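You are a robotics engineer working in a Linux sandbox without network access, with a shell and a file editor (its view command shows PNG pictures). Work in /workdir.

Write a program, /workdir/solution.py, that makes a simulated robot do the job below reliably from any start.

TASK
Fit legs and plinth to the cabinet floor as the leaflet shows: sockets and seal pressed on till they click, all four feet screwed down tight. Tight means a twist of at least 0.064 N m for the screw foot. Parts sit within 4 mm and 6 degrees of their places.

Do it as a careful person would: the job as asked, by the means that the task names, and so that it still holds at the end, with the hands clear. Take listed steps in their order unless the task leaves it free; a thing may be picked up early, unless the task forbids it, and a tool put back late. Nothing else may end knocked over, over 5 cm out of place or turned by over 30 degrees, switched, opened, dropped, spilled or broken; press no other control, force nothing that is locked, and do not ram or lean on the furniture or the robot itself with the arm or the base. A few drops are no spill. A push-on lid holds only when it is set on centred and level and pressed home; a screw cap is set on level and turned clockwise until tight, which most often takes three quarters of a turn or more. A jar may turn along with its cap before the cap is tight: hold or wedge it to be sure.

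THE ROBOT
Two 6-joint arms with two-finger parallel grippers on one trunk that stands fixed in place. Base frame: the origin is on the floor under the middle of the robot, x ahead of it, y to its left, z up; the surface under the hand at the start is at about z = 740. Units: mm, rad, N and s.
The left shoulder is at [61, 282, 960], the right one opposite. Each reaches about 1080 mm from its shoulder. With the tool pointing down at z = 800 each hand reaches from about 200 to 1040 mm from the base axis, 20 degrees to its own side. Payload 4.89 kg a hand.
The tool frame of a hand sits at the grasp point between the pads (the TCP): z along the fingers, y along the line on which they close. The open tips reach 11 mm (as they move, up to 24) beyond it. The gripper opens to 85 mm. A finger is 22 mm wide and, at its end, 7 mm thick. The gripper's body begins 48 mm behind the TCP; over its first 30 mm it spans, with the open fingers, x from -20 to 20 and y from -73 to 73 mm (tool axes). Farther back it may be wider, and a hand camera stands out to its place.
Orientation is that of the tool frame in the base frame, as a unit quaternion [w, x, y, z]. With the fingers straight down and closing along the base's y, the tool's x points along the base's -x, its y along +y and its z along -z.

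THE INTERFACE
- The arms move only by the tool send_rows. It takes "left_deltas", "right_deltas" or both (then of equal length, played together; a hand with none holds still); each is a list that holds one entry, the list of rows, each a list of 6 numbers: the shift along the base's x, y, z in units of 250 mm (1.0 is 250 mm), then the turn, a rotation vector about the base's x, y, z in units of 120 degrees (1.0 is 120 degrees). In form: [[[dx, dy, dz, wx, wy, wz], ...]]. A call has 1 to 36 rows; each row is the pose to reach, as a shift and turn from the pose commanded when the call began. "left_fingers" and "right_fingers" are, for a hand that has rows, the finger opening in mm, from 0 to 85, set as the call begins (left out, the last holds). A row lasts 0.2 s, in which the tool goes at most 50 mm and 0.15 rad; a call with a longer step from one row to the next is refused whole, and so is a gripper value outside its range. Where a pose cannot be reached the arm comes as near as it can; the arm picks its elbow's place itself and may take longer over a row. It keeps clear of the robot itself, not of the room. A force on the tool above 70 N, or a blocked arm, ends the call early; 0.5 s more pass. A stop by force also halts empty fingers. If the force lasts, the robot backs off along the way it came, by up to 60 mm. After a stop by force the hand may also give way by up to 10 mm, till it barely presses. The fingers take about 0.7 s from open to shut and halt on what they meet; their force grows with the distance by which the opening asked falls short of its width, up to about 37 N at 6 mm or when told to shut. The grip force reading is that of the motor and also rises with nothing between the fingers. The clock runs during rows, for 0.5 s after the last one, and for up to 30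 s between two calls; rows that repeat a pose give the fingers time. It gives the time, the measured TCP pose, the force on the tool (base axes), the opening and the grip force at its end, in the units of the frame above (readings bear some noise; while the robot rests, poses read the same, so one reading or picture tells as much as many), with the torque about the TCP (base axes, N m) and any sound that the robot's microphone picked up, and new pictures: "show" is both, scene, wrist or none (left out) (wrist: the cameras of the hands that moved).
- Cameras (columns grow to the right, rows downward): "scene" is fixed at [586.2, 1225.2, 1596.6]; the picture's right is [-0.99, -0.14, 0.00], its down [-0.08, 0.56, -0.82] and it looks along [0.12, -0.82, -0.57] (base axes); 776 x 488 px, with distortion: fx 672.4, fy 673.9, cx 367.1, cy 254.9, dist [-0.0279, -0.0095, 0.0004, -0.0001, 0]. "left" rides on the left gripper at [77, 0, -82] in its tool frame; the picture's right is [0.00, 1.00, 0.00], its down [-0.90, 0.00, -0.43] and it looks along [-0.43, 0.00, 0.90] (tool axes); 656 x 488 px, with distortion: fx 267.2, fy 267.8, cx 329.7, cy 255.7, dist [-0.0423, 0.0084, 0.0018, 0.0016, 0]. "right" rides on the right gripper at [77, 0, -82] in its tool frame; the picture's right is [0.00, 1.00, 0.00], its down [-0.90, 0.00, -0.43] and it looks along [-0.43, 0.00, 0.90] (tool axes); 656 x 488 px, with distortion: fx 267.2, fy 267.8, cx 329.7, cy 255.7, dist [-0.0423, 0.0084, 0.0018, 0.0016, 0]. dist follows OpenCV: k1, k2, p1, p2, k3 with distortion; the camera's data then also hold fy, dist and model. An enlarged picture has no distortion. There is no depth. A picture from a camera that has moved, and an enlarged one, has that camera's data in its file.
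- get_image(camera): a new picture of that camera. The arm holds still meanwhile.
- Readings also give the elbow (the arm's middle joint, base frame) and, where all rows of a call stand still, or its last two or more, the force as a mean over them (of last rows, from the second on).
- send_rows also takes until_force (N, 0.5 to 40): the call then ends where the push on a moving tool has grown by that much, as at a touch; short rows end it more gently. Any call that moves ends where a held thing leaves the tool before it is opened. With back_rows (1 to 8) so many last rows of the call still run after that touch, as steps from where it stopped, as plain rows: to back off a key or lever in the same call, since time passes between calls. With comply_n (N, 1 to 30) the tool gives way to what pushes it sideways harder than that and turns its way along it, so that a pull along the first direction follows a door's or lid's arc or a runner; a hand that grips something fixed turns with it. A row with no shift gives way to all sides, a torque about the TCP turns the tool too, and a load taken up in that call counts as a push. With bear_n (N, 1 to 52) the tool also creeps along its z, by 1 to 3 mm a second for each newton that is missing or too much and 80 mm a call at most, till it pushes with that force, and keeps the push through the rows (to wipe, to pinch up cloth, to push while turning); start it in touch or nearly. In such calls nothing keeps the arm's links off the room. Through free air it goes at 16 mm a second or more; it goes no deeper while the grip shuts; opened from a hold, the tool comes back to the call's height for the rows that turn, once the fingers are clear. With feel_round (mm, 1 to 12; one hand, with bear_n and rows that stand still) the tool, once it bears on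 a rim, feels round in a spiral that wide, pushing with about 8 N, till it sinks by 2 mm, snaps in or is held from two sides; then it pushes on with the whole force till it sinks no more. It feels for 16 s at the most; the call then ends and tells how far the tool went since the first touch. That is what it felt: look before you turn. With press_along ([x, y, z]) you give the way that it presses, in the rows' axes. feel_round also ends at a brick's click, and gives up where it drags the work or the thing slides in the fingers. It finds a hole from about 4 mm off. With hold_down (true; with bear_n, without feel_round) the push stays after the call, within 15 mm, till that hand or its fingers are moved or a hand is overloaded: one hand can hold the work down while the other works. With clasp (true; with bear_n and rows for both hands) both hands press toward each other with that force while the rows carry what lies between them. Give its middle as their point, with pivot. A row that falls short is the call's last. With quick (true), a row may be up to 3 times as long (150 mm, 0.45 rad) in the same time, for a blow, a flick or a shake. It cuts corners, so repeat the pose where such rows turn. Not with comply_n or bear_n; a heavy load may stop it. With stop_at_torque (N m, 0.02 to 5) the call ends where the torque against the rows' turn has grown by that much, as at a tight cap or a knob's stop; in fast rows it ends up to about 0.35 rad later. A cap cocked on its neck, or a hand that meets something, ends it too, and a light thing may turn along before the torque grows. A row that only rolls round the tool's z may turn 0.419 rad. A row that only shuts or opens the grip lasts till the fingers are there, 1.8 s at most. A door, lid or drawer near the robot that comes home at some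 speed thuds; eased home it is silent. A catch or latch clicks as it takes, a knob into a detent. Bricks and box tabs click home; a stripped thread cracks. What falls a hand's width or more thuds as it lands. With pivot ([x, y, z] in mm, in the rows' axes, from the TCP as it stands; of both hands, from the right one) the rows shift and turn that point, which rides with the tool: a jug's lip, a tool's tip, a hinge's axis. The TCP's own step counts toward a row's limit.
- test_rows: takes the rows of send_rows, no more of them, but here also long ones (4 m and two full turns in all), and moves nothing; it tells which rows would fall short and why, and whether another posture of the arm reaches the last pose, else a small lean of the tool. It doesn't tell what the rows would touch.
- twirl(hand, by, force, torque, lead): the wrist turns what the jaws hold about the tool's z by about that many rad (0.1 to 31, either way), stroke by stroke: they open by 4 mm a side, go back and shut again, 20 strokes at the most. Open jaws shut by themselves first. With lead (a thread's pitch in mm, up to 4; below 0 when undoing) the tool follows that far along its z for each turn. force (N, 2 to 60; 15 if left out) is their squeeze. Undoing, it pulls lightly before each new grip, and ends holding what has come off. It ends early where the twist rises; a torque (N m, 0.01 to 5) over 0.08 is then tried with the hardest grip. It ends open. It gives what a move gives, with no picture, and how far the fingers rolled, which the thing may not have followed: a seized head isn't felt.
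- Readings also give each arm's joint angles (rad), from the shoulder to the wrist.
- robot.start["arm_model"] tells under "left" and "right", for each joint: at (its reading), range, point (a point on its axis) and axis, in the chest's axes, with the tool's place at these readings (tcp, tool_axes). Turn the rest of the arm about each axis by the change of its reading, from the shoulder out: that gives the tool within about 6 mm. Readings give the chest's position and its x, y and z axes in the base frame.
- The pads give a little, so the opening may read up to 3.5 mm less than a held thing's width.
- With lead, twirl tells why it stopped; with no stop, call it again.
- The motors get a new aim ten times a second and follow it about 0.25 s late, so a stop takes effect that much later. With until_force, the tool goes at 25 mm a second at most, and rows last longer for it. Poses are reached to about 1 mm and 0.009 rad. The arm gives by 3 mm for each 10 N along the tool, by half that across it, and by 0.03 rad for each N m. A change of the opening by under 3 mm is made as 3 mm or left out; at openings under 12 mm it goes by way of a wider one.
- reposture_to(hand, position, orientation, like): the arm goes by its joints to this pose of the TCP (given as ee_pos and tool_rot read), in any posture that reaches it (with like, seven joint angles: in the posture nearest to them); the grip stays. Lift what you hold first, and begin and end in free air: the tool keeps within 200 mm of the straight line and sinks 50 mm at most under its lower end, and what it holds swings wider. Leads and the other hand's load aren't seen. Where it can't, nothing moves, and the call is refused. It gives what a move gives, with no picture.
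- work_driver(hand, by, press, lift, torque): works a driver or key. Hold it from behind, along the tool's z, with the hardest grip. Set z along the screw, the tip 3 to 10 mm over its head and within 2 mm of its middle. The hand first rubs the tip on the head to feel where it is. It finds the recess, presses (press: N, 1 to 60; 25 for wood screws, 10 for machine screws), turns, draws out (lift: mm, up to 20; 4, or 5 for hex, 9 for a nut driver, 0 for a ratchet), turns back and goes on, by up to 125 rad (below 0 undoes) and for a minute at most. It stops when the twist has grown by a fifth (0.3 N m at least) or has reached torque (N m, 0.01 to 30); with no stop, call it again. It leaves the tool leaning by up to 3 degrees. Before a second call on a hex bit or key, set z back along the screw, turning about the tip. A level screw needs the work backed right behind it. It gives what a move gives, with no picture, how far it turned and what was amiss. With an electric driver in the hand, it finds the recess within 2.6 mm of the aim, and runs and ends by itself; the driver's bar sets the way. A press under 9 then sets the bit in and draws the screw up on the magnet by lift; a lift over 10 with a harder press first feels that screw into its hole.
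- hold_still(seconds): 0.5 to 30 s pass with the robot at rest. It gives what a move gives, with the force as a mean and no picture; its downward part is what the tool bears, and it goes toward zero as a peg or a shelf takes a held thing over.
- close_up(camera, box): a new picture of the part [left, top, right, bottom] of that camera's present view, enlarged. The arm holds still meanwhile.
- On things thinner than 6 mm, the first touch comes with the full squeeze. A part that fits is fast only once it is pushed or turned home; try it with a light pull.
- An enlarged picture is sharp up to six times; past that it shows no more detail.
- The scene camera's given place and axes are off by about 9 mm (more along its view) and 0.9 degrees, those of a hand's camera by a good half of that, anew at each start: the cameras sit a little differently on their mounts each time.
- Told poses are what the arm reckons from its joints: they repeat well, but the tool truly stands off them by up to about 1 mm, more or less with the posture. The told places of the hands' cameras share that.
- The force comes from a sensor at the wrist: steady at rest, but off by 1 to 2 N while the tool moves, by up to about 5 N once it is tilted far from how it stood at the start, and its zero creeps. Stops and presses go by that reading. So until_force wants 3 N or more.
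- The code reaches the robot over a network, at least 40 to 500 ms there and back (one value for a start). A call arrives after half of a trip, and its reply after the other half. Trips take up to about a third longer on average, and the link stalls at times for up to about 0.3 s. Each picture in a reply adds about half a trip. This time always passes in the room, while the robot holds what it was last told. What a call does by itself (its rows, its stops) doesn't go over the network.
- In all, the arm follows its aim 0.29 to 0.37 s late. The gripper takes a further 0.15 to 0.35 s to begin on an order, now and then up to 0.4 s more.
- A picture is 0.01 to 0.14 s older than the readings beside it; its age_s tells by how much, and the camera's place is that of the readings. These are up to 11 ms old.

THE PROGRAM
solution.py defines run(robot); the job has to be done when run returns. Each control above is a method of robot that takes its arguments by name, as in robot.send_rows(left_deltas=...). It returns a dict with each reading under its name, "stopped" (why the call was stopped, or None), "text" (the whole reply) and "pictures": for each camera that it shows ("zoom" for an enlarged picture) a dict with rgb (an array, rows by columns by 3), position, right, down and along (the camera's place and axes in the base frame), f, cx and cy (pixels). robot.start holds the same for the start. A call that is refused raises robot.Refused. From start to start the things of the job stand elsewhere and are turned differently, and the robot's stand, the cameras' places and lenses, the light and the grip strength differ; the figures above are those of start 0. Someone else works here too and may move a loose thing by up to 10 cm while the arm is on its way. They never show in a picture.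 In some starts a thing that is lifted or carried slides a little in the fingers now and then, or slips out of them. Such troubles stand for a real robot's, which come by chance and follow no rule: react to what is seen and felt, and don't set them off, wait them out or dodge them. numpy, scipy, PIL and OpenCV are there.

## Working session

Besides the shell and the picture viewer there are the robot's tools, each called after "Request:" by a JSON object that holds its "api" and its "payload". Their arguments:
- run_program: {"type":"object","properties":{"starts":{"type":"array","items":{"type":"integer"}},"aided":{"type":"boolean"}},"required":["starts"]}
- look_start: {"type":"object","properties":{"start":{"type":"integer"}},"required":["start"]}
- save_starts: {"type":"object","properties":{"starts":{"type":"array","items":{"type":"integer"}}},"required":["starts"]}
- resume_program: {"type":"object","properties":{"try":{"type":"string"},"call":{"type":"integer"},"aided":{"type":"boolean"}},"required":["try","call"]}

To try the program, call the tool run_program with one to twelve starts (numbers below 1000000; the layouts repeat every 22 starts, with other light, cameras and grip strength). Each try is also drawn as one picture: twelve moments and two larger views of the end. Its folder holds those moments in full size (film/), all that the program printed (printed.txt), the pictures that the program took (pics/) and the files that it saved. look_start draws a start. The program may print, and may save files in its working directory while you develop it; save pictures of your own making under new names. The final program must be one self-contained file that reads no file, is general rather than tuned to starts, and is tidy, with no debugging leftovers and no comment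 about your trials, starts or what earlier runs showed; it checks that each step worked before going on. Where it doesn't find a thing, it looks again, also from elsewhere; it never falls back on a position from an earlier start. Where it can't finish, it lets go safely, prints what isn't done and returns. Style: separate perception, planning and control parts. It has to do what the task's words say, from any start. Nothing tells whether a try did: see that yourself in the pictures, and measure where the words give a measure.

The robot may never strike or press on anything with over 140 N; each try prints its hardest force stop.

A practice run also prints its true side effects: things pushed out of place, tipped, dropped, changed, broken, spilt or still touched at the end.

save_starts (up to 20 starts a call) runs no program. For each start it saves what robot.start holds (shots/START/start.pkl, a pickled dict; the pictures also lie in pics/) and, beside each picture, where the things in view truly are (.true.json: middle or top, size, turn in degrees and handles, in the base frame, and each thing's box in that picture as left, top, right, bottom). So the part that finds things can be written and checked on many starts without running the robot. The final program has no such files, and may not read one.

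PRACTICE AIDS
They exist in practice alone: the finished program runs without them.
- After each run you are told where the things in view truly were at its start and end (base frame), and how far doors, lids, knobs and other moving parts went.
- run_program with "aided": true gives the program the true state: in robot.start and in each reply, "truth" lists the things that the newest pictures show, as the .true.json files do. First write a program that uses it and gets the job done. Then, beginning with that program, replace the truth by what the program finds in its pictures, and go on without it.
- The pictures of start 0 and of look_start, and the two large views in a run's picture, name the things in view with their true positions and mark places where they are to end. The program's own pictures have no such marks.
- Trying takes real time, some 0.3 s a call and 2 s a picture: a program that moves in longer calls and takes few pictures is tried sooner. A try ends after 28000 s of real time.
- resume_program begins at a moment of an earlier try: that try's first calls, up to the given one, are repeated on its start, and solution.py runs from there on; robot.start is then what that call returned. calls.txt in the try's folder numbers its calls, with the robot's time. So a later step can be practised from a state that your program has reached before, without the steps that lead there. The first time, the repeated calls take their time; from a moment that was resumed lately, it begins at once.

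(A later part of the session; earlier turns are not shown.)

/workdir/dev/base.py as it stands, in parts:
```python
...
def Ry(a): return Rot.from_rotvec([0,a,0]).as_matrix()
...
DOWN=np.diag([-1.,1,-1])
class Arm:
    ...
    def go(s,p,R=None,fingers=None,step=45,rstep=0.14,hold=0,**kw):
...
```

View /workdir/runs/004_start0/film.png

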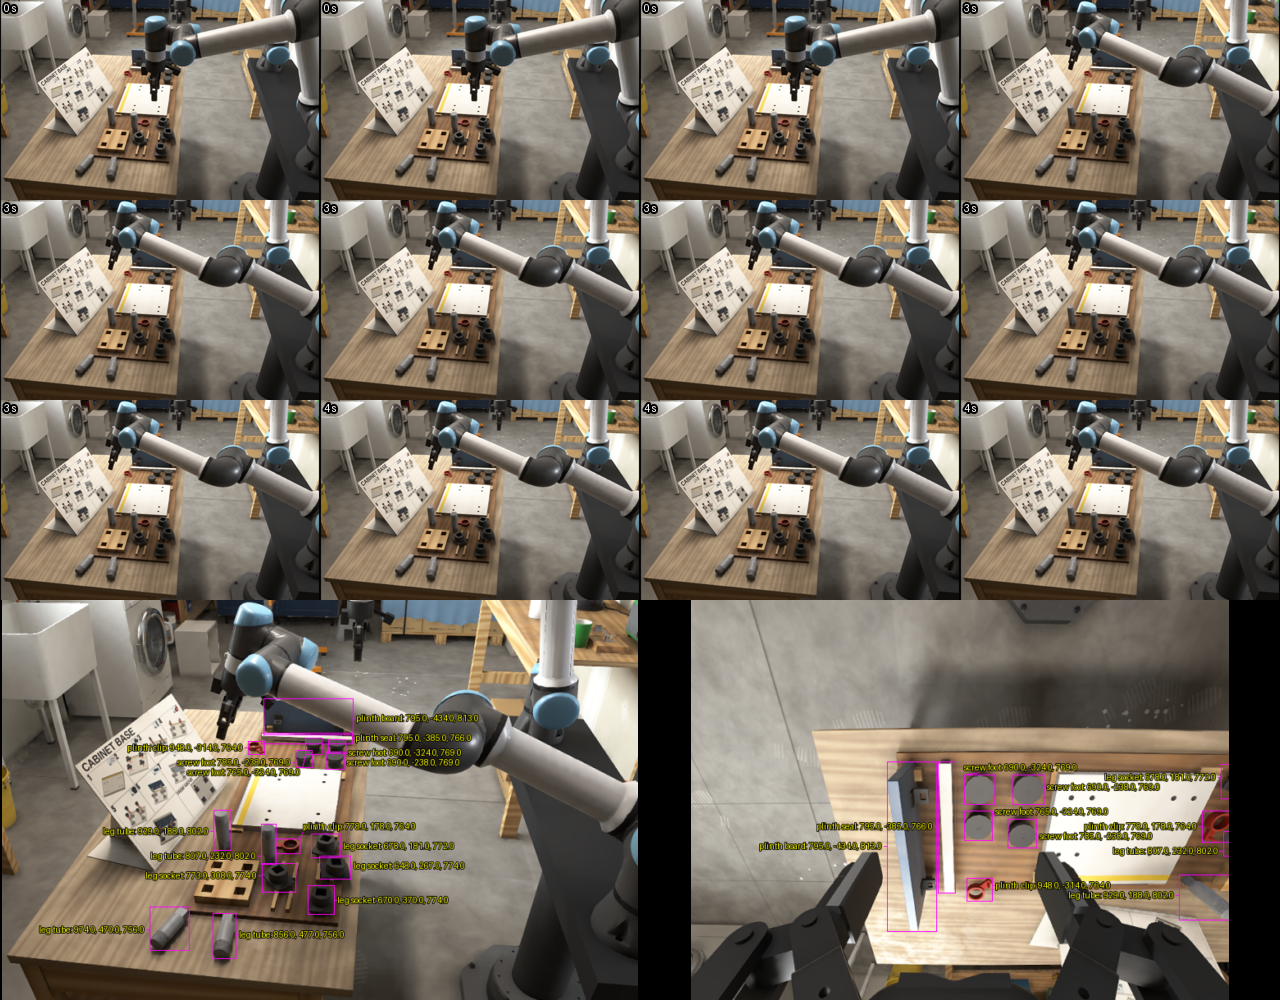

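View /workdir/runs/004_start0/pics/001_left.png

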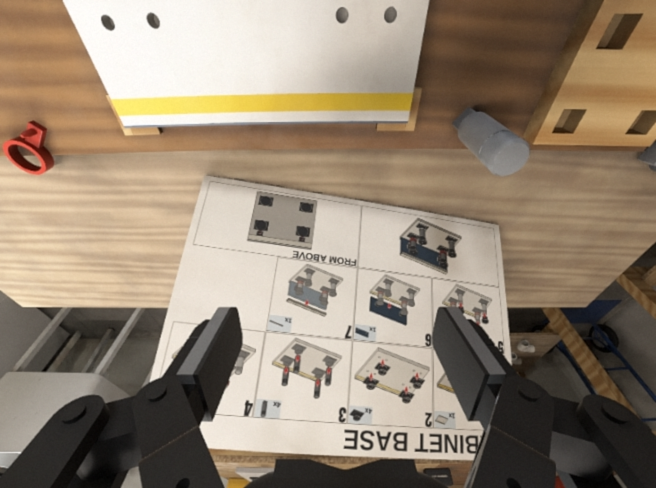

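View /workdir/runs/004_start0/pics/002_zoom.png

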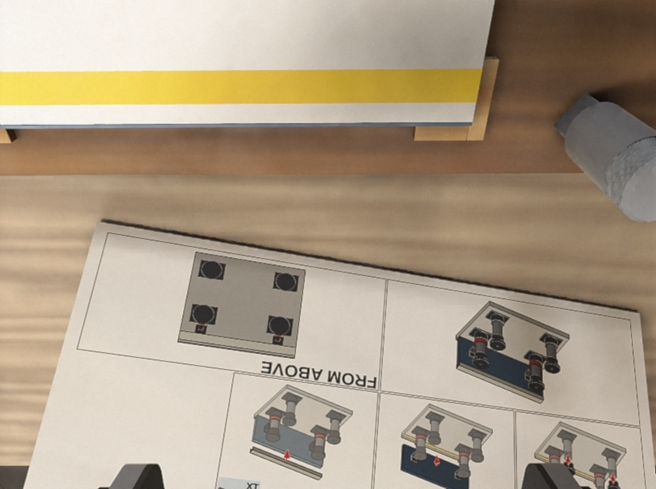

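```bash
cd /workdir; cat dev/base.py > solution.py; cat >> solution.py <<'E'
def run(robot):
    L=Arm(robot,'left'); Rr=Arm(robot,'right')
    r=L.go([1000,60,1030],Ry(-0.9)@DOWN,show='both',hold=2); print(r['text'])
    for y in (60,160,260):
        for x in (110,220,330,440):
            r=robot.close_up(camera='left',box=[x,y,x+140,y+105])
E
```

```text
(no output)
```

Request:
{"api": "run_program", "payload": {"starts": [0], "aided": true}}

```text
start 0: the program ran to its end; ended at 8 s after 13 calls; force stops 0; side effects: none; picture: runs/005_start0/film.png
truly, at the start (base frame, mm): leg tube middle [856.0, 477.0, 756.0], turned -177.0 degrees; leg tube middle [974.0, 470.0, 756.0], turned 163.0 degrees; leg tube middle [807.0, 232.0, 802.0], turned -71.0 degrees; leg tube middle [929.0, 188.0, 802.0], turned -38.0 degrees; plinth clip middle [778.0, 178.0, 764.0], turned -90.0 degrees; plinth clip middle [948.0, -314.0, 764.0], turned 45.0 degrees; plinth board middle [795.0, -434.0, 813.0], turned 180.0 degrees; leg socket middle [670.0, 370.0, 774.0], turned -90.0 degrees; screw foot middle [690.0, -238.0, 769.0], turned -90.0 degrees; leg socket middle [648.0, 267.0, 774.0], turned -167.0 degrees; screw foot middle [690.0, -324.0, 769.0], turned -90.0 degrees; leg socket middle [773.0, 308.0, 774.0], turned 131.0 degrees; screw foot middle [785.0, -238.0, 769.0], turned -90.0 degrees; leg socket middle [678.0, 181.0, 772.0], turned 71.0 degrees; screw foot middle [765.0, -324.0, 769.0], turned 165.0 degrees; plinth seal middle [795.0, -385.0, 766.0], turned 0.0 degrees
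truly, at the end (base frame, mm): leg tube middle [856.0, 477.0, 756.0], turned -177.0 degrees; leg tube middle [974.0, 470.0, 756.0], turned 163.0 degrees; leg tube middle [807.0, 232.0, 802.0], turned -71.0 degrees; leg tube middle [929.0, 188.0, 802.0], turned -38.0 degrees; plinth clip middle [778.0, 178.0, 764.0], turned -90.0 degrees; plinth clip middle [948.0, -314.0, 764.0], turned 45.0 degrees; plinth board middle [795.0, -434.0, 813.0], turned 180.0 degrees; leg socket middle [670.0, 370.0, 774.0], turned -90.0 degrees; screw foot middle [690.0, -238.0, 769.0], turned -90.0 degrees; leg socket middle [648.0, 267.0, 774.0], turned -167.0 degrees; screw foot middle [690.0, -324.0, 769.0], turned -90.0 degrees; leg socket middle [773.0, 308.0, 774.0], turned 131.0 degrees; screw foot middle [785.0, -238.0, 769.0], turned -90.0 degrees; leg socket middle [678.0, 181.0, 772.0], turned 71.0 degrees; screw foot middle [765.0, -324.0, 769.0], turned 165.0 degrees; plinth seal middle [795.0, -385.0, 766.0], turned 0.0 degrees
clock: 3.0
left_ee_pos: [999.8, 60.4, 1029.4]
left_tool_rot: [0.435, -0.001, 0.901, 0.0]
left_force: [-0.9, -2.9, 1.4]
left_mean force: [0.07, -2.99, 2.63]
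left_moment: [0.29, -0.02, 0.16]
left_finger_gap: 85.0
left_finger_force: 0.0
left_joint angles: [0.286, 1.061, 0.0, 0.675, 2.613, 1.794, 0.183]
left_elbow: [414.0, 308.9, 1167.9]
right_ee_pos: [634.4, -356.6, 1066.2]
right_tool_rot: [0.001, 0.0, 1.0, -0.002]
right_force: [0.1, 0.6, 0.0]
right_mean force: [-0.08, 0.19, 0.07]
right_moment: [-0.08, 0.02, 0.0]
right_finger_gap: 85.0
right_finger_force: 0.0
right_joint angles: [-0.122, 0.182, 0.0, 1.569, 1.752, 1.574, -0.122]
right_elbow: [137.0, -422.0, 1377.9]
left joints allow a turn about the tool's z of: [3.142, -2.793]
chest position: [-0.1, -0.1, 960.0]
chest axes: [[1.0, -0.0001, 0.0], [0.0001, 1.0, 0.0], [0.0, 0.0, 1.0]]
```

```bash
cd /workdir; python3 -c "
import cv2,numpy as np,glob
fs=sorted(glob.glob('runs/005_start0/pics/*zoom.png'))
ims=[cv2.resize(cv2.imread(f),(656,492)) for f in fs]
W=np.zeros((int(492*305/105)+2,int(656*470/140)+2,3),np.uint8)
i=0
for y in (60,160,260):
  for x in (110,220,330,440):
    X=int((x-110)*656/140);Y=int((y-60)*492/105); W[Y:Y+492,X:X+656]=ims[i];i+=1
cv2.imwrite('pics/leaf.png',W[::-1,::-1])
print(W.shape)
"
```

```text
(1431, 2204, 3)
```

View /workdir/pics/leaf.png

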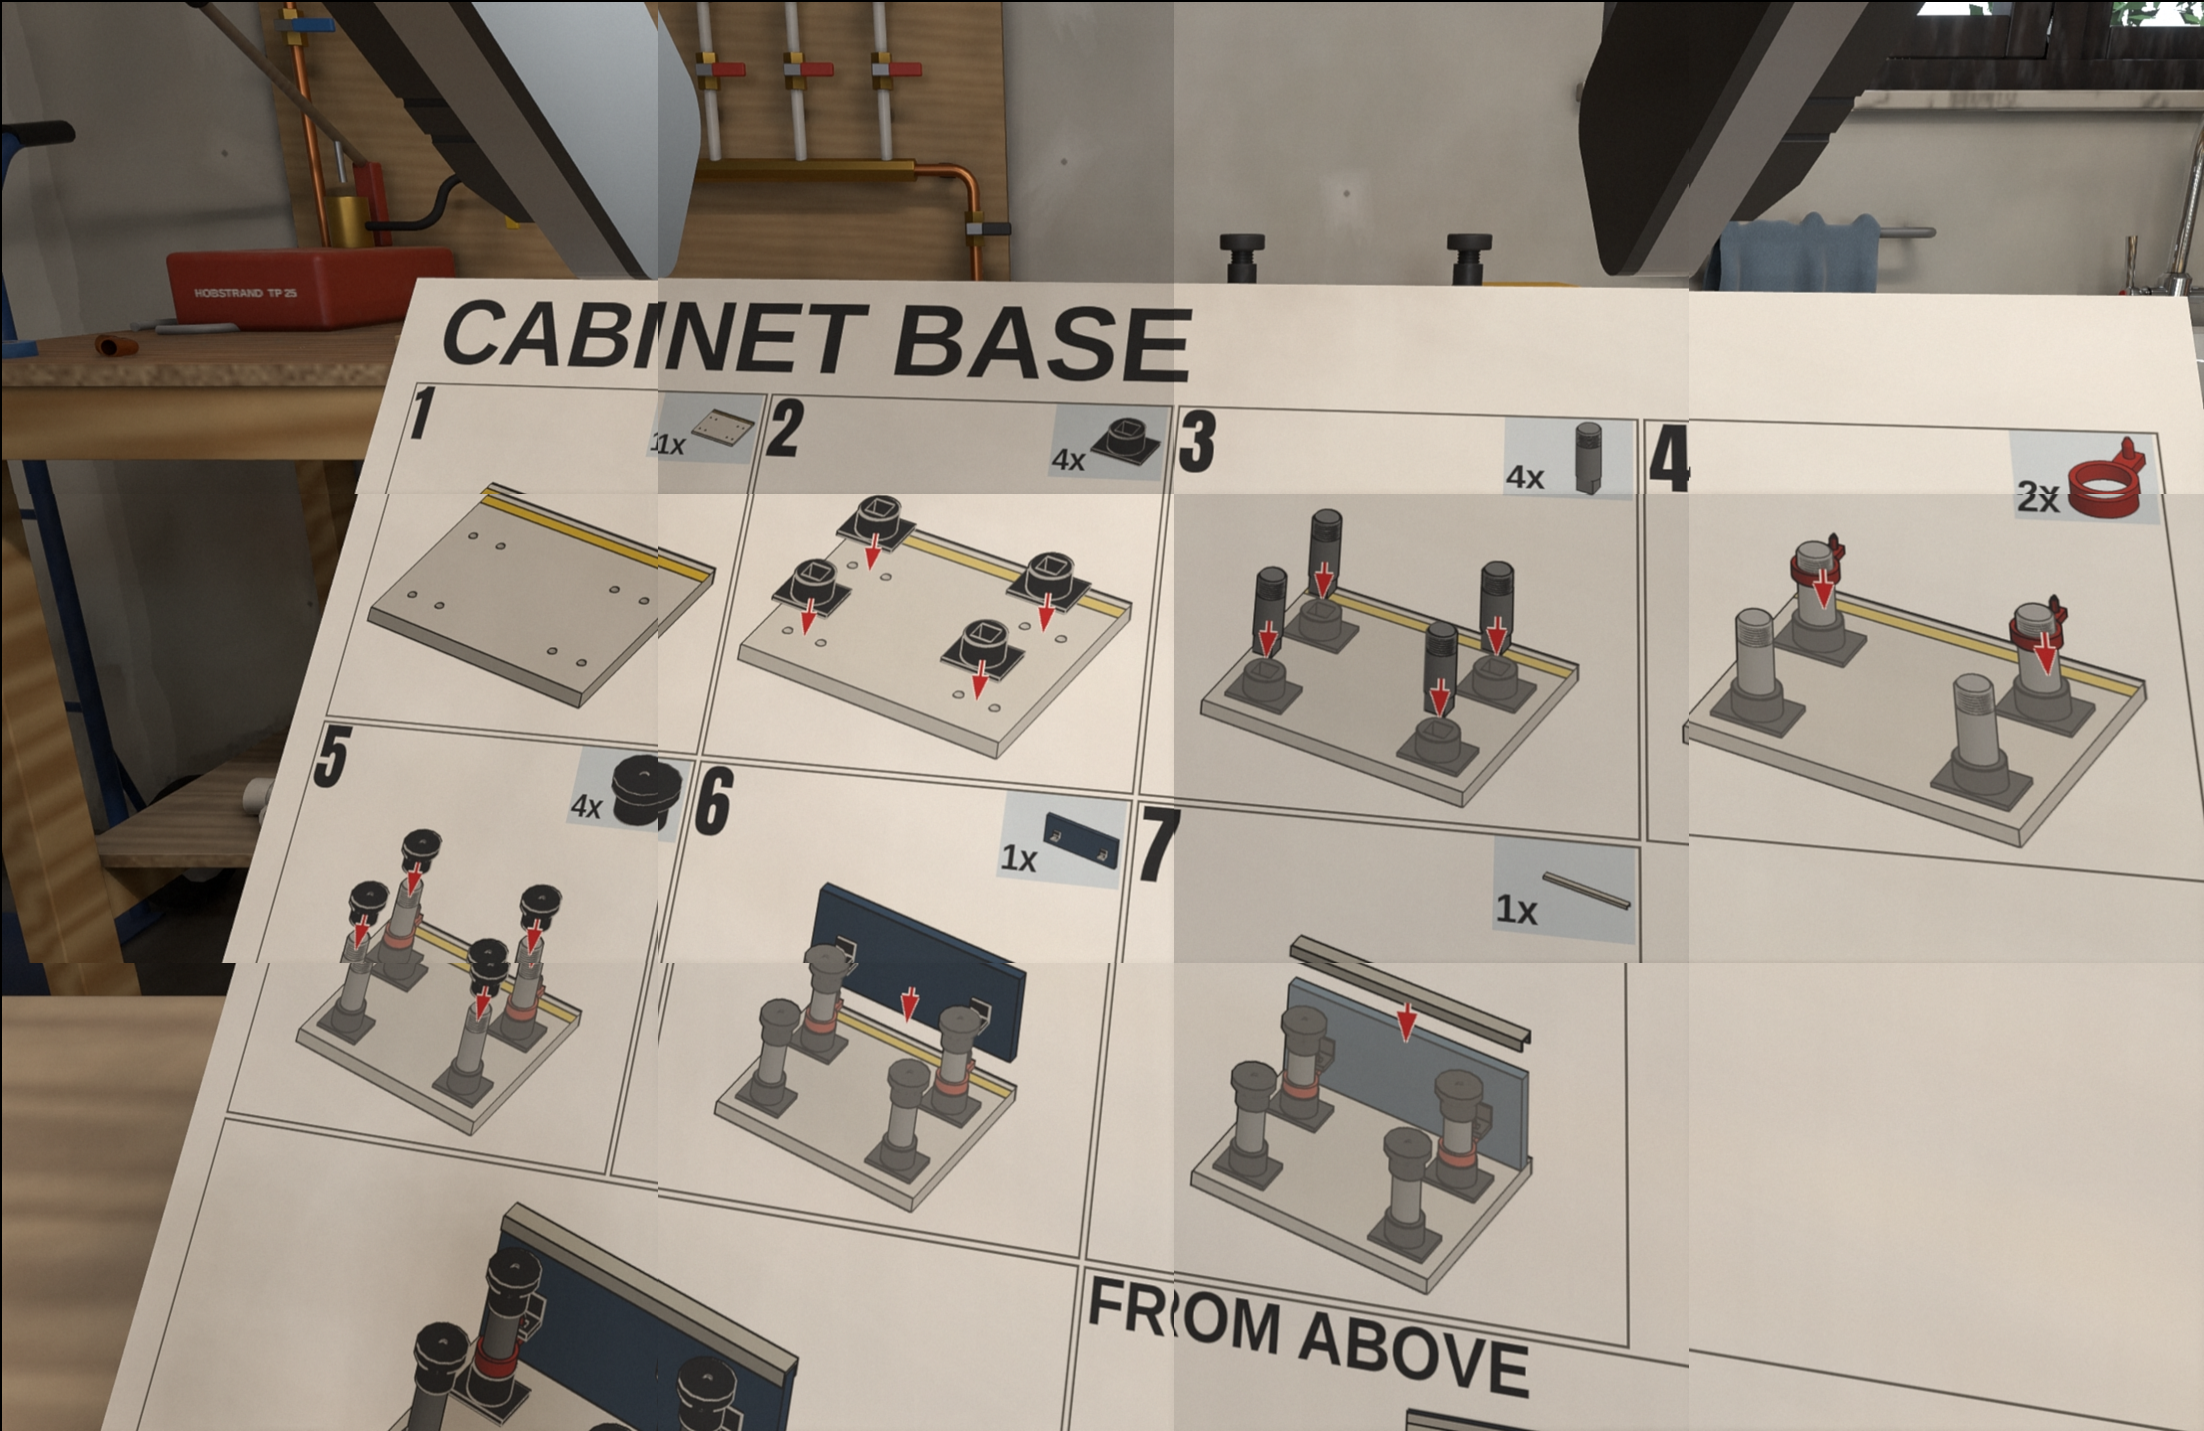

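```bash
cd /workdir; cat dev/base.py > solution.py; cat >> solution.py <<'E'
def zoom_at(robot,side,pic,P,size):
    d=np.array(P,float)-pic['position']; z=d@pic['along']
    u=pic['cx']+pic['f']*(d@pic['right'])/z; v=pic['cy']+pic['f']*(d@pic['down'])/z
    w=max(56,size*pic['f']/z/2); h=w*0.744
    b=[int(max(0,u-w)),int(max(0,v-h)),int(min(656,u+w)),int(min(488,v+h))]
    return robot.close_up(camera=side,box=b)
def run(robot):
    L=Arm(robot,'left'); Rr=Arm(robot,'right')
    r=L.go([1000,60,1030],Ry(-0.55)@DOWN,show='wrist',hold=2)
    for y in (60,160):
        for x in (150,280,410):
            r=robot.close_up(camera='left',box=[x,y,x+150,y+112])
    r=L.go([800,0,1000],Ry(0.3)@DOWN,show='wrist',hold=2)
    r=L.go([780,300,930],Ry(0.3)@DOWN,show='wrist',hold=2)
    pic=r['pictures']['left']
    for P in ([773,308,774],[670,370,774],[778,178,764],[807,232,802],[648,267,774]):
        zoom_at(robot,'left',pic,P,120)
    r=L.go([900,420,900],Ry(0.1)@DOWN,show='wrist',hold=2)
    pic=r['pictures']['left']
    for P in ([856,477,756],[974,470,756],[885,325,770]):
        zoom_at(robot,'left',pic,P,170)
    r=Rr.go([800,-330,950],Ry(0.3)@DOWN,show='wrist',hold=2)
    pic=r['pictures']['right']
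    for P in ([690,-324,769],[948,-314,764],[690,-415,790],[900,-415,790]):
        zoom_at(robot,'right',pic,P,120)
E
```

```text
(no output)
```

Request:
{"api": "run_program", "payload": {"starts": [0], "aided": true}}

```text
start 0: the program crashed; ended at 10 s after 10 calls; force stops 0; side effects: none; picture: runs/006_start0/film.png
truly, at the start (base frame, mm): leg tube middle [856.0, 477.0, 756.0], turned -177.0 degrees; leg tube middle [974.0, 470.0, 756.0], turned 163.0 degrees; leg tube middle [807.0, 232.0, 802.0], turned -71.0 degrees; leg tube middle [929.0, 188.0, 802.0], turned -38.0 degrees; plinth clip middle [778.0, 178.0, 764.0], turned -90.0 degrees; plinth clip middle [948.0, -314.0, 764.0], turned 45.0 degrees; plinth board middle [795.0, -434.0, 813.0], turned 180.0 degrees; leg socket middle [670.0, 370.0, 774.0], turned -90.0 degrees; screw foot middle [690.0, -238.0, 769.0], turned -90.0 degrees; leg socket middle [648.0, 267.0, 774.0], turned -167.0 degrees; screw foot middle [690.0, -324.0, 769.0], turned -90.0 degrees; leg socket middle [773.0, 308.0, 774.0], turned 131.0 degrees; screw foot middle [785.0, -238.0, 769.0], turned -90.0 degrees; leg socket middle [678.0, 181.0, 772.0], turned 71.0 degrees; screw foot middle [765.0, -324.0, 769.0], turned 165.0 degrees; plinth seal middle [795.0, -385.0, 766.0], turned 0.0 degrees
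truly, at the end (base frame, mm): leg tube middle [856.0, 477.0, 756.0], turned -177.0 degrees; leg tube middle [974.0, 470.0, 756.0], turned 163.0 degrees; leg tube middle [807.0, 232.0, 802.0], turned -71.0 degrees; leg tube middle [929.0, 188.0, 802.0], turned -38.0 degrees; plinth clip middle [778.0, 178.0, 764.0], turned -90.0 degrees; plinth clip middle [948.0, -314.0, 764.0], turned 45.0 degrees; plinth board middle [795.0, -434.0, 813.0], turned 180.0 degrees; leg socket middle [670.0, 370.0, 774.0], turned -90.0 degrees; screw foot middle [690.0, -238.0, 769.0], turned -90.0 degrees; leg socket middle [648.0, 267.0, 774.0], turned -167.0 degrees; screw foot middle [690.0, -324.0, 769.0], turned -90.0 degrees; leg socket middle [773.0, 308.0, 774.0], turned 131.0 degrees; screw foot middle [785.0, -238.0, 769.0], turned -90.0 degrees; leg socket middle [678.0, 181.0, 772.0], turned 71.0 degrees; screw foot middle [765.0, -324.0, 769.0], turned 165.0 degrees; plinth seal middle [795.0, -385.0, 766.0], turned 0.0 degrees
Traceback (most recent call last):
  File "solution.py", line 48, in run
    zoom_at(robot,'left',pic,P,120)
    ~~~~~~~^^^^^^^^^^^^^^^^^^^^^^^^
  File "solution.py", line 37, in zoom_at
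    return robot.close_up(camera=side,box=b)
           ~~~~~~~~~~~~~~^^^^^^^^^^^^^^^^^^^
Refused: -131 is not a number from 0 to 488
```

```bash
cd /workdir; cat > dev/sheet.py <<'E'
import cv2,numpy as np,sys
def sheet(fs,out,cols=3,w=656,h=490,flip=False):
    ims=[]
    for f in fs:
        im=cv2.imread(f) if isinstance(f,str) else f
        s=min(w/im.shape[1],h/im.shape[0]); im=cv2.resize(im,(min(w,int(im.shape[1]*s)),min(h,int(im.shape[0]*s))),interpolation=cv2.INTER_AREA)
        if flip: im=im[::-1,::-1].copy()
        c=np.zeros((h,w,3),np.uint8); c[:im.shape[0],:im.shape[1]]=im
        if isinstance(f,str): cv2.putText(c,'/'.join(f.split('/')[-3:])[-34:],(3,13),0,0.45,(0,255,255),1)
        ims.append(c)
    while len(ims)%cols: ims.append(np.zeros((h,w,3),np.uint8))
    cv2.imwrite(out,np.vstack([np.hstack(ims[i:i+cols]) for i in range(0,len(ims),cols)]))
if __name__=='__main__':
    cols=int(sys.argv[2]); w=int(sys.argv[3])
    sheet(sys.argv[4:],sys.argv[1],cols,w,int(w*0.746))
E
ls runs/006_start0/pics/*.png; python3 -c "
import sys; sys.path.insert(0,'dev')
from sheet import sheet
sheet(['runs/006_start0/pics/%03d_zoom.png'%i for i in range(2,8)][::-1],'pics/a.png',3,flip=True)"
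```

```text
runs/006_start0/pics/000_left.png
runs/006_start0/pics/000_right.png
runs/006_start0/pics/000_scene.png
runs/006_start0/pics/001_left.png
runs/006_start0/pics/002_zoom.png
runs/006_start0/pics/003_zoom.png
runs/006_start0/pics/004_zoom.png
runs/006_start0/pics/005_zoom.png
runs/006_start0/pics/006_zoom.png
runs/006_start0/pics/007_zoom.png
runs/006_start0/pics/009_left.png
runs/006_start0/pics/010_left.png
```

View /workdir/pics/a.png

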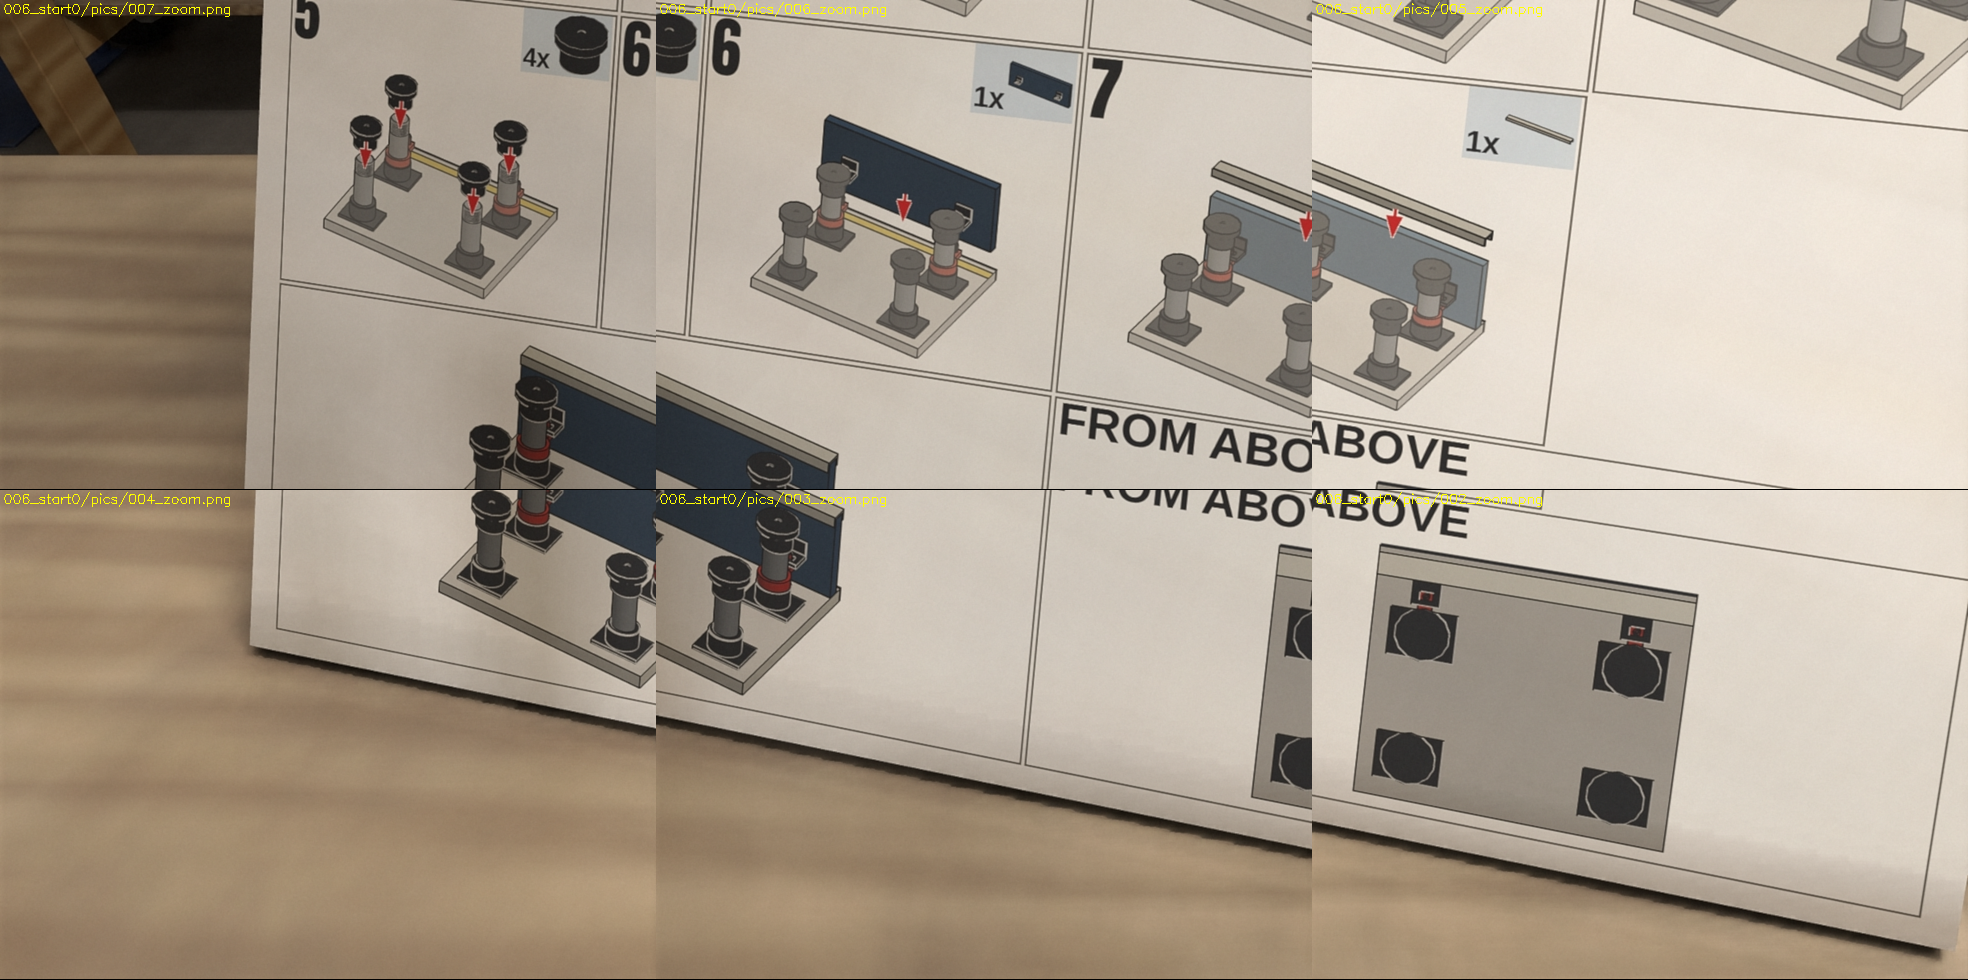

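```bash
cd /workdir; cat runs/006_start0/calls.txt runs/006_start0/printed.txt | head -30; cat runs/006_start0/pics/009_left.json;echo; cat runs/006_start0/pics/010_left.json; python3 dev/sheet.py pics/a.png 2 656 runs/006_start0/pics/009_left.png runs/006_start0/pics/010_left.png
```

```text
1 2.8 s send_rows
2 3.2 s close_up
3 3.6 s close_up
4 3.9 s close_up
5 4.4 s close_up
6 4.8 s close_up
7 5.1 s close_up
8 6.6 s send_rows
9 9.7 s send_rows
Traceback (most recent call last):
  File "solution.py", line 48, in run
    zoom_at(robot,'left',pic,P,120)
    ~~~~~~~^^^^^^^^^^^^^^^^^^^^^^^^
  File "solution.py", line 37, in zoom_at
    return robot.close_up(camera=side,box=b)
           ~~~~~~~~~~~~~~^^^^^^^^^^^^^^^^^^^
Refused: -131 is not a number from 0 to 488
{"position": [850.4, 55.3, 1068.6], "right": [-0.0022, 1.0, -0.0009], "down": [0.6763, 0.0021, 0.7367], "along": [0.7367, 0.001, -0.6763], "f": 267.2, "cx": 329.7, "cy": 255.7, "fy": 267.8, "dist": [-0.0423, 0.0084, 0.0018, 0.0016, 0], "model": "radial", "age_s": 0.018}
{"position": [829.8, 355.8, 999.1], "right": [-0.0017, 1.0, -0.002], "down": [0.6758, 0.0026, 0.7371], "along": [0.7371, -0.0, -0.6758], "f": 267.2, "cx": 329.7, "cy": 255.7, "fy": 267.8, "dist": [-0.0423, 0.0084, 0.0018, 0.0016, 0], "model": "radial", "age_s": 0.039}
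```

View /workdir/pics/a.png

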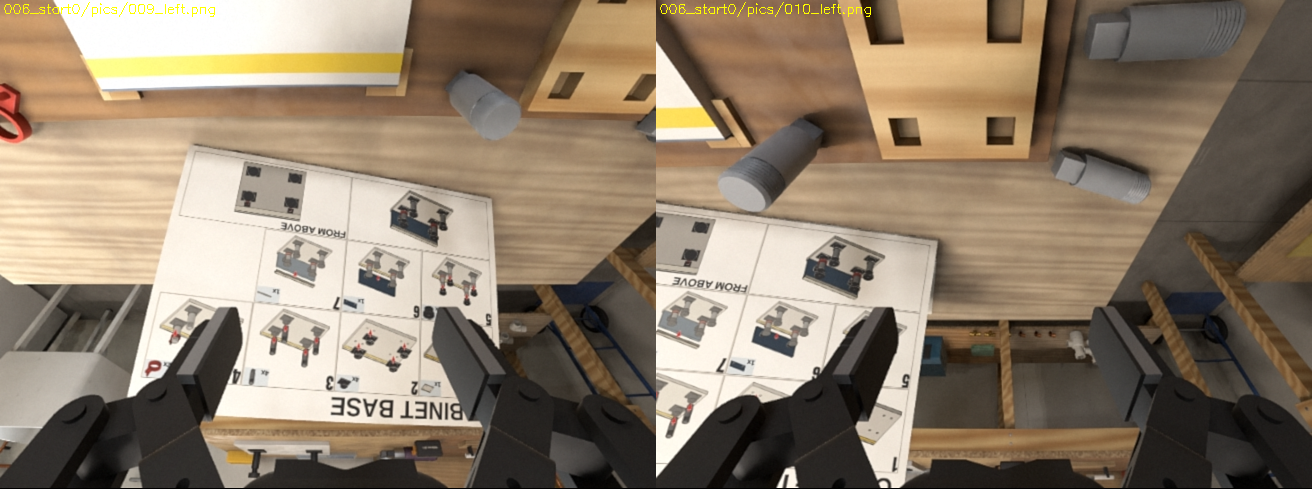

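```bash
cd /workdir; python3 -c "
import sys,pickle,cv2; sys.path.insert(0,'dev')
from sheet import sheet
ims=[]
for s in [2,3,4,6,7,8,9,13,14,17,20,21]:
    st=pickle.load(open(f'shots/{s}/start.pkl','rb'))
    im=st['pictures']['scene']['rgb'][:,:,::-1].copy(); cv2.putText(im,str(s),(10,40),0,1.3,(0,255,255),2); ims.append(im)
sheet(ims,'pics/a.png',3,660,415)"
```

```text
(no output)
```

View /workdir/pics/a.png

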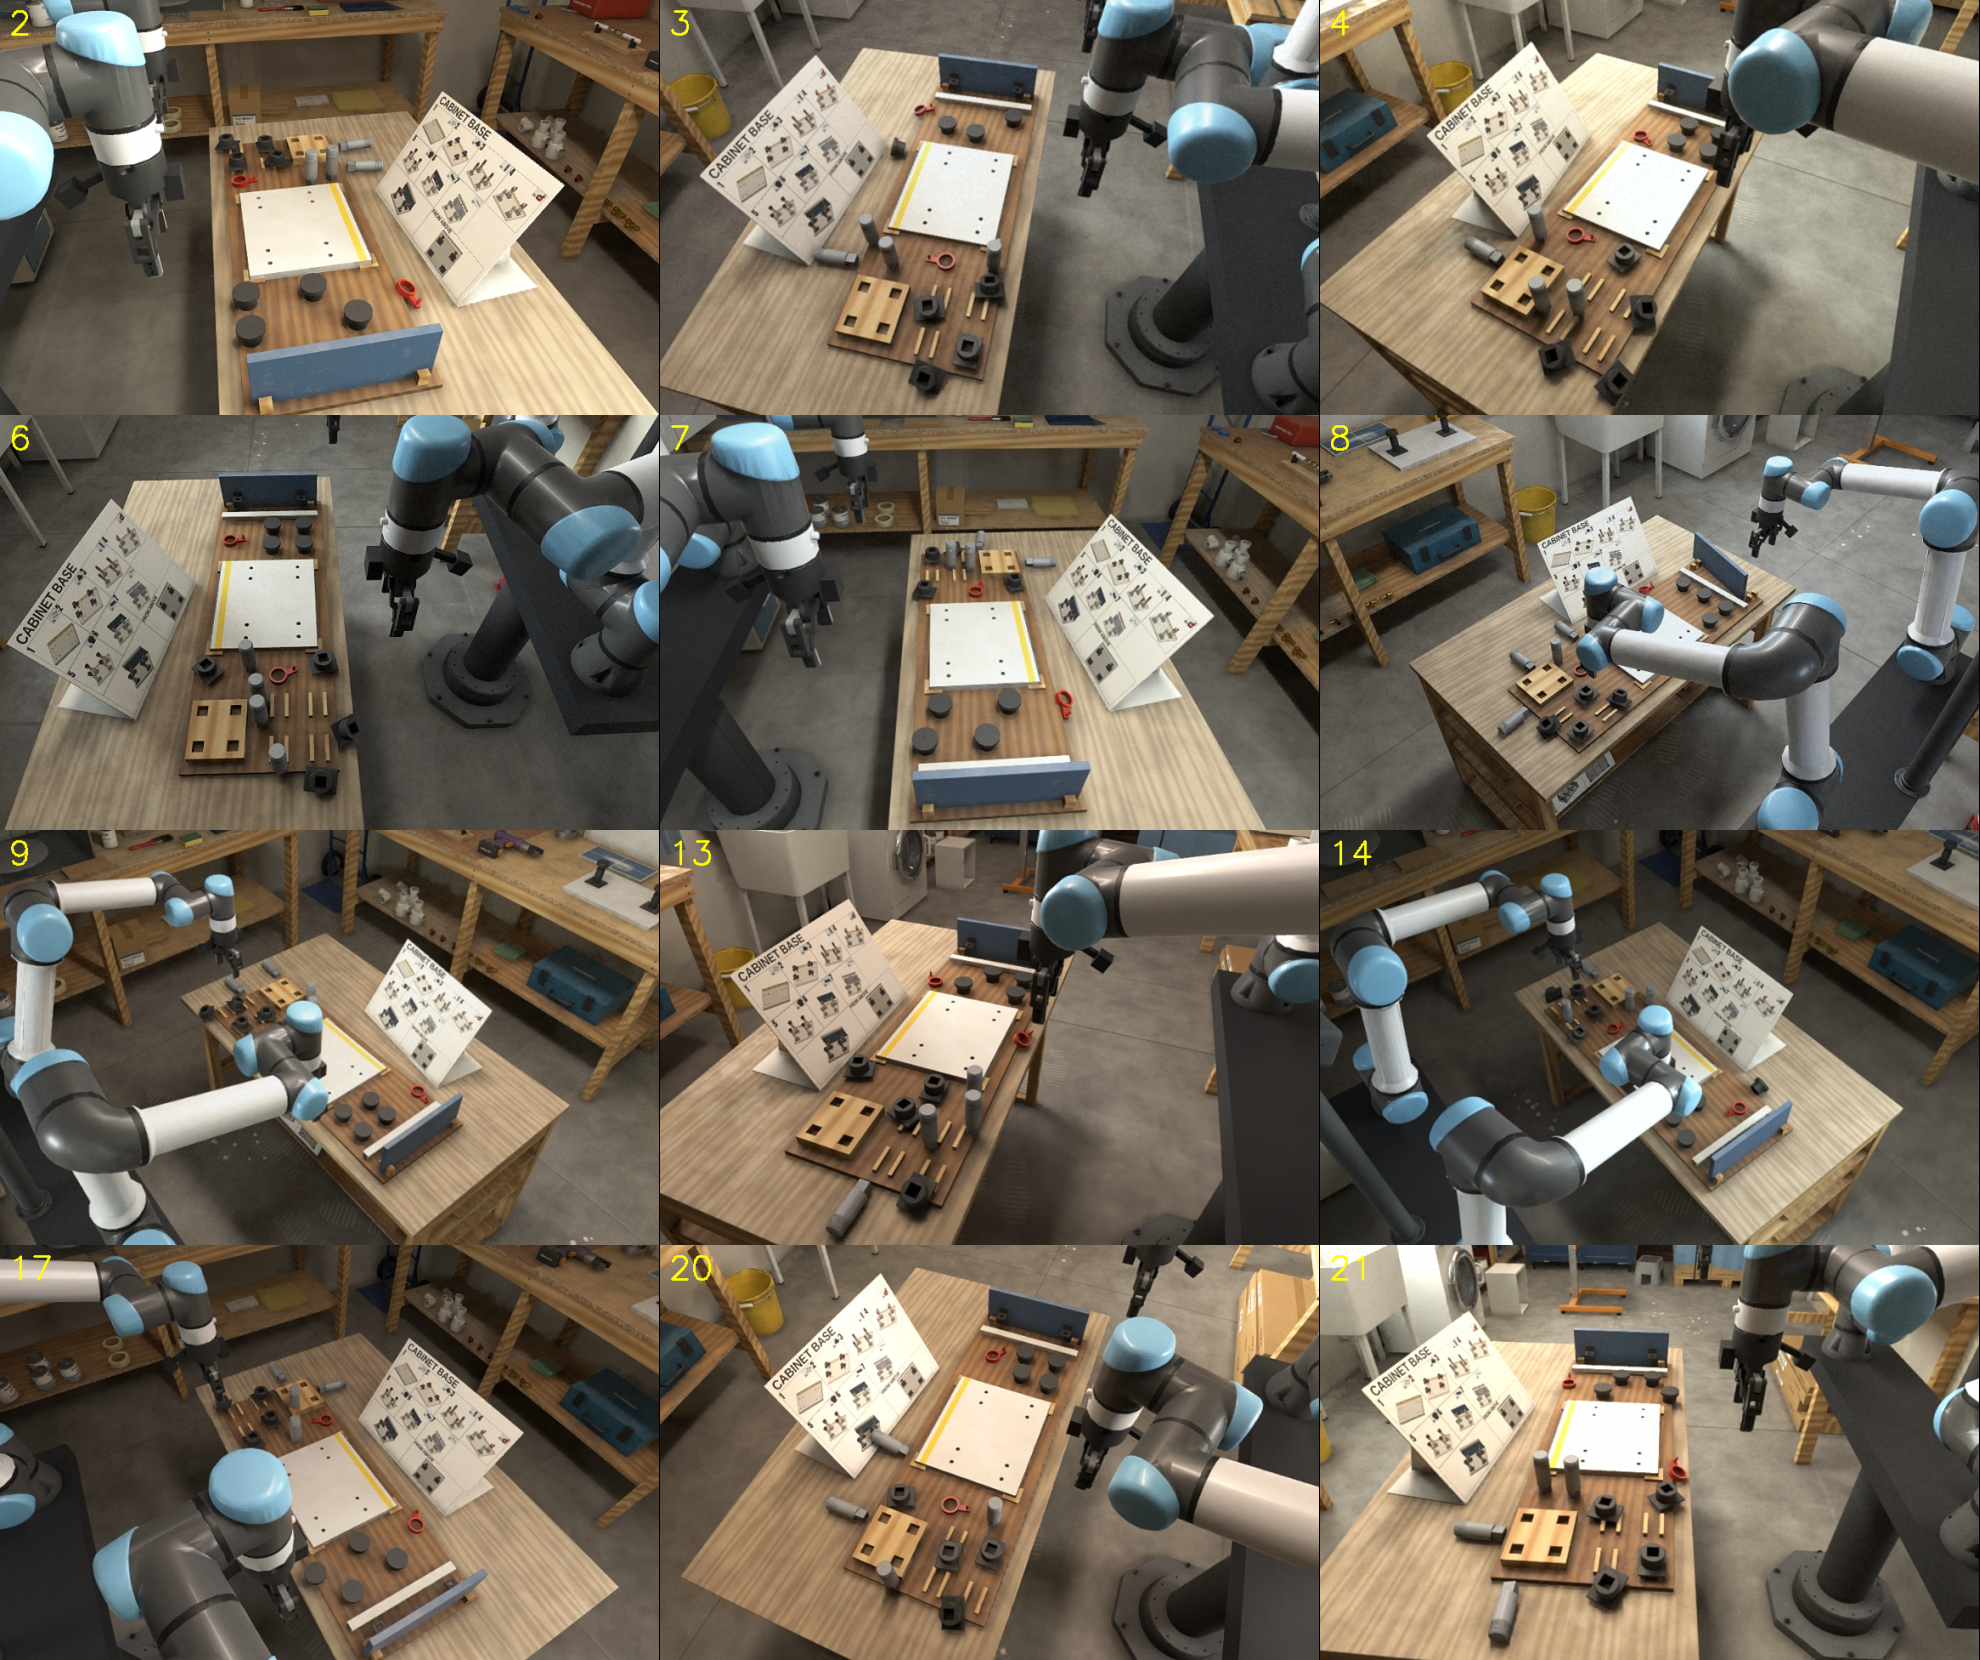

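```bash
cd /workdir; cat > dev/kin.py <<'E'
import numpy as np
from scipy.spatial.transform import Rotation as Rot
def rod(a,t):
    K=np.array([[0,-a[2],a[1]],[a[2],0,-a[0]],[-a[1],a[0],0]])
    return np.eye(3)+np.sin(t)*K+(1-np.cos(t))*K@K
class Kin:
    def __init__(s,start,side):
        m=start['arm_model'][side]; ix=[0,1,3,4,5,6]
        s.at=np.array(m['at'])[ix]; s.rng=np.array(m['range'])[ix]
        c=np.array(start['chest position'])
        s.pt=np.array(m['point'])[ix]+c; s.ax=np.array(m['axis'])[ix]; s.ax/=np.linalg.norm(s.ax,axis=1)[:,None]
        s.tcp=np.array(m['tcp'])+c; s.R0=Rot.from_matrix(np.array(m['tool_axes']).T).as_matrix()
    def fk(s,q):
        R=np.eye(3); t=np.zeros(3); P=[];A=[]
        for i in range(6):
            P.append(R@s.pt[i]+t); A.append(R@s.ax[i])
            r=rod(s.ax[i],q[i]-s.at[i]); t=t+R@(s.pt[i]-r@s.pt[i]); R=R@r
        return R@s.tcp+t,R@s.R0,np.array(P),np.array(A)
    def ik(s,p,R,q):
        q=np.array(q,float)
        for it in range(60):
            pp,RR,P,A=s.fk(q)
            e=np.r_[(p-pp)/300,Rot.from_matrix(R@RR.T).as_rotvec()]
            if np.linalg.norm(e)<1e-4: return q,True
            J=np.vstack([np.cross(A,pp-P).T/300,A.T])
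            d=np.linalg.solve(J.T@J+1e-4*np.eye(6),J.T@e); d*=min(1,0.4/np.abs(d).max())
            q=np.clip(q+d,s.rng[:,0],s.rng[:,1])
        return q,False
E
python3 - <<'E'
import sys,pickle; sys.path.insert(0,'dev')
from kin import *
from base import *
np.set_printoptions(precision=3,suppress=True,linewidth=150)
st=pickle.load(open('shots/0/start.pkl','rb'))
for side in ('left','right'):
    k=Kin(st,side)
    p,R,P,A=k.fk(np.zeros(6)); print(side,p,'\n',R,'\n',np.c_[P,A])
k=Kin(st,'left')
print(k.fk([0.286, 1.061,  0.675, 2.613, 1.794, 0.183])[0])
for z in (760,800,850,900,950,1000,1050):
    out=[]
    for y in (-450,-300,-200,-100,0,100,200,300,400,500,600):
        best=0
        q=k.at
        for x in range(400,1100,10):
            q2,ok=k.ik(np.array([x,y,z]),DOWN,q)
            if ok and q2[2]>0.2: best=x;q=q2
        out.append(best)
    print(z,out)
E
```

```text
left [ 159.926   43.745 1777.008] 
 [[-1.  0.  0.]
 [-0.  0. -1.]
 [-0. -1. -0.]] 
 [[  59.9    419.9    960.       0.       0.      -1.   ]
 [  59.907  281.892  960.      -0.       1.       0.   ]
 [  59.941  412.873 1385.034   -0.       1.      -0.   ]
 [  59.915  412.844 1777.018    0.      -1.       0.   ]
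 [  59.941  285.837 1777.018    1.       0.       0.   ]
 [ 159.856  185.745 1776.957    0.       1.       0.   ]]
right [ 159.785  -44.022 1777.048] 
 [[-1. -0. -0.]
 [-0. -0.  1.]
 [-0.  1.  0.]] 
 [[  59.9   -420.1    960.       0.       0.       1.   ]
 [  59.882 -282.062  960.      -0.       1.       0.   ]
 [  59.88  -413.086 1385.028   -0.       1.      -0.   ]
 [  59.816 -413.139 1777.057    0.      -1.       0.   ]
 [  59.744 -286.09  1777.057   -1.      -0.      -0.   ]
 [ 159.773 -186.022 1777.028   -0.       1.       0.   ]]
[ 999.605   59.81  1028.879]
760 [0, 630, 740, 820, 880, 920, 950, 970, 980, 970, 960]
800 [0, 630, 730, 810, 870, 920, 950, 970, 970, 970, 960]
850 [0, 610, 720, 800, 860, 910, 940, 960, 970, 960, 950]
900 [0, 600, 710, 790, 850, 900, 930, 950, 960, 950, 940]
950 [0, 580, 690, 780, 840, 880, 920, 940, 940, 940, 930]
1000 [0, 550, 670, 760, 820, 870, 900, 920, 930, 920, 910]
1050 [0, 510, 640, 730, 800, 850, 880, 900, 910, 900, 890]
```

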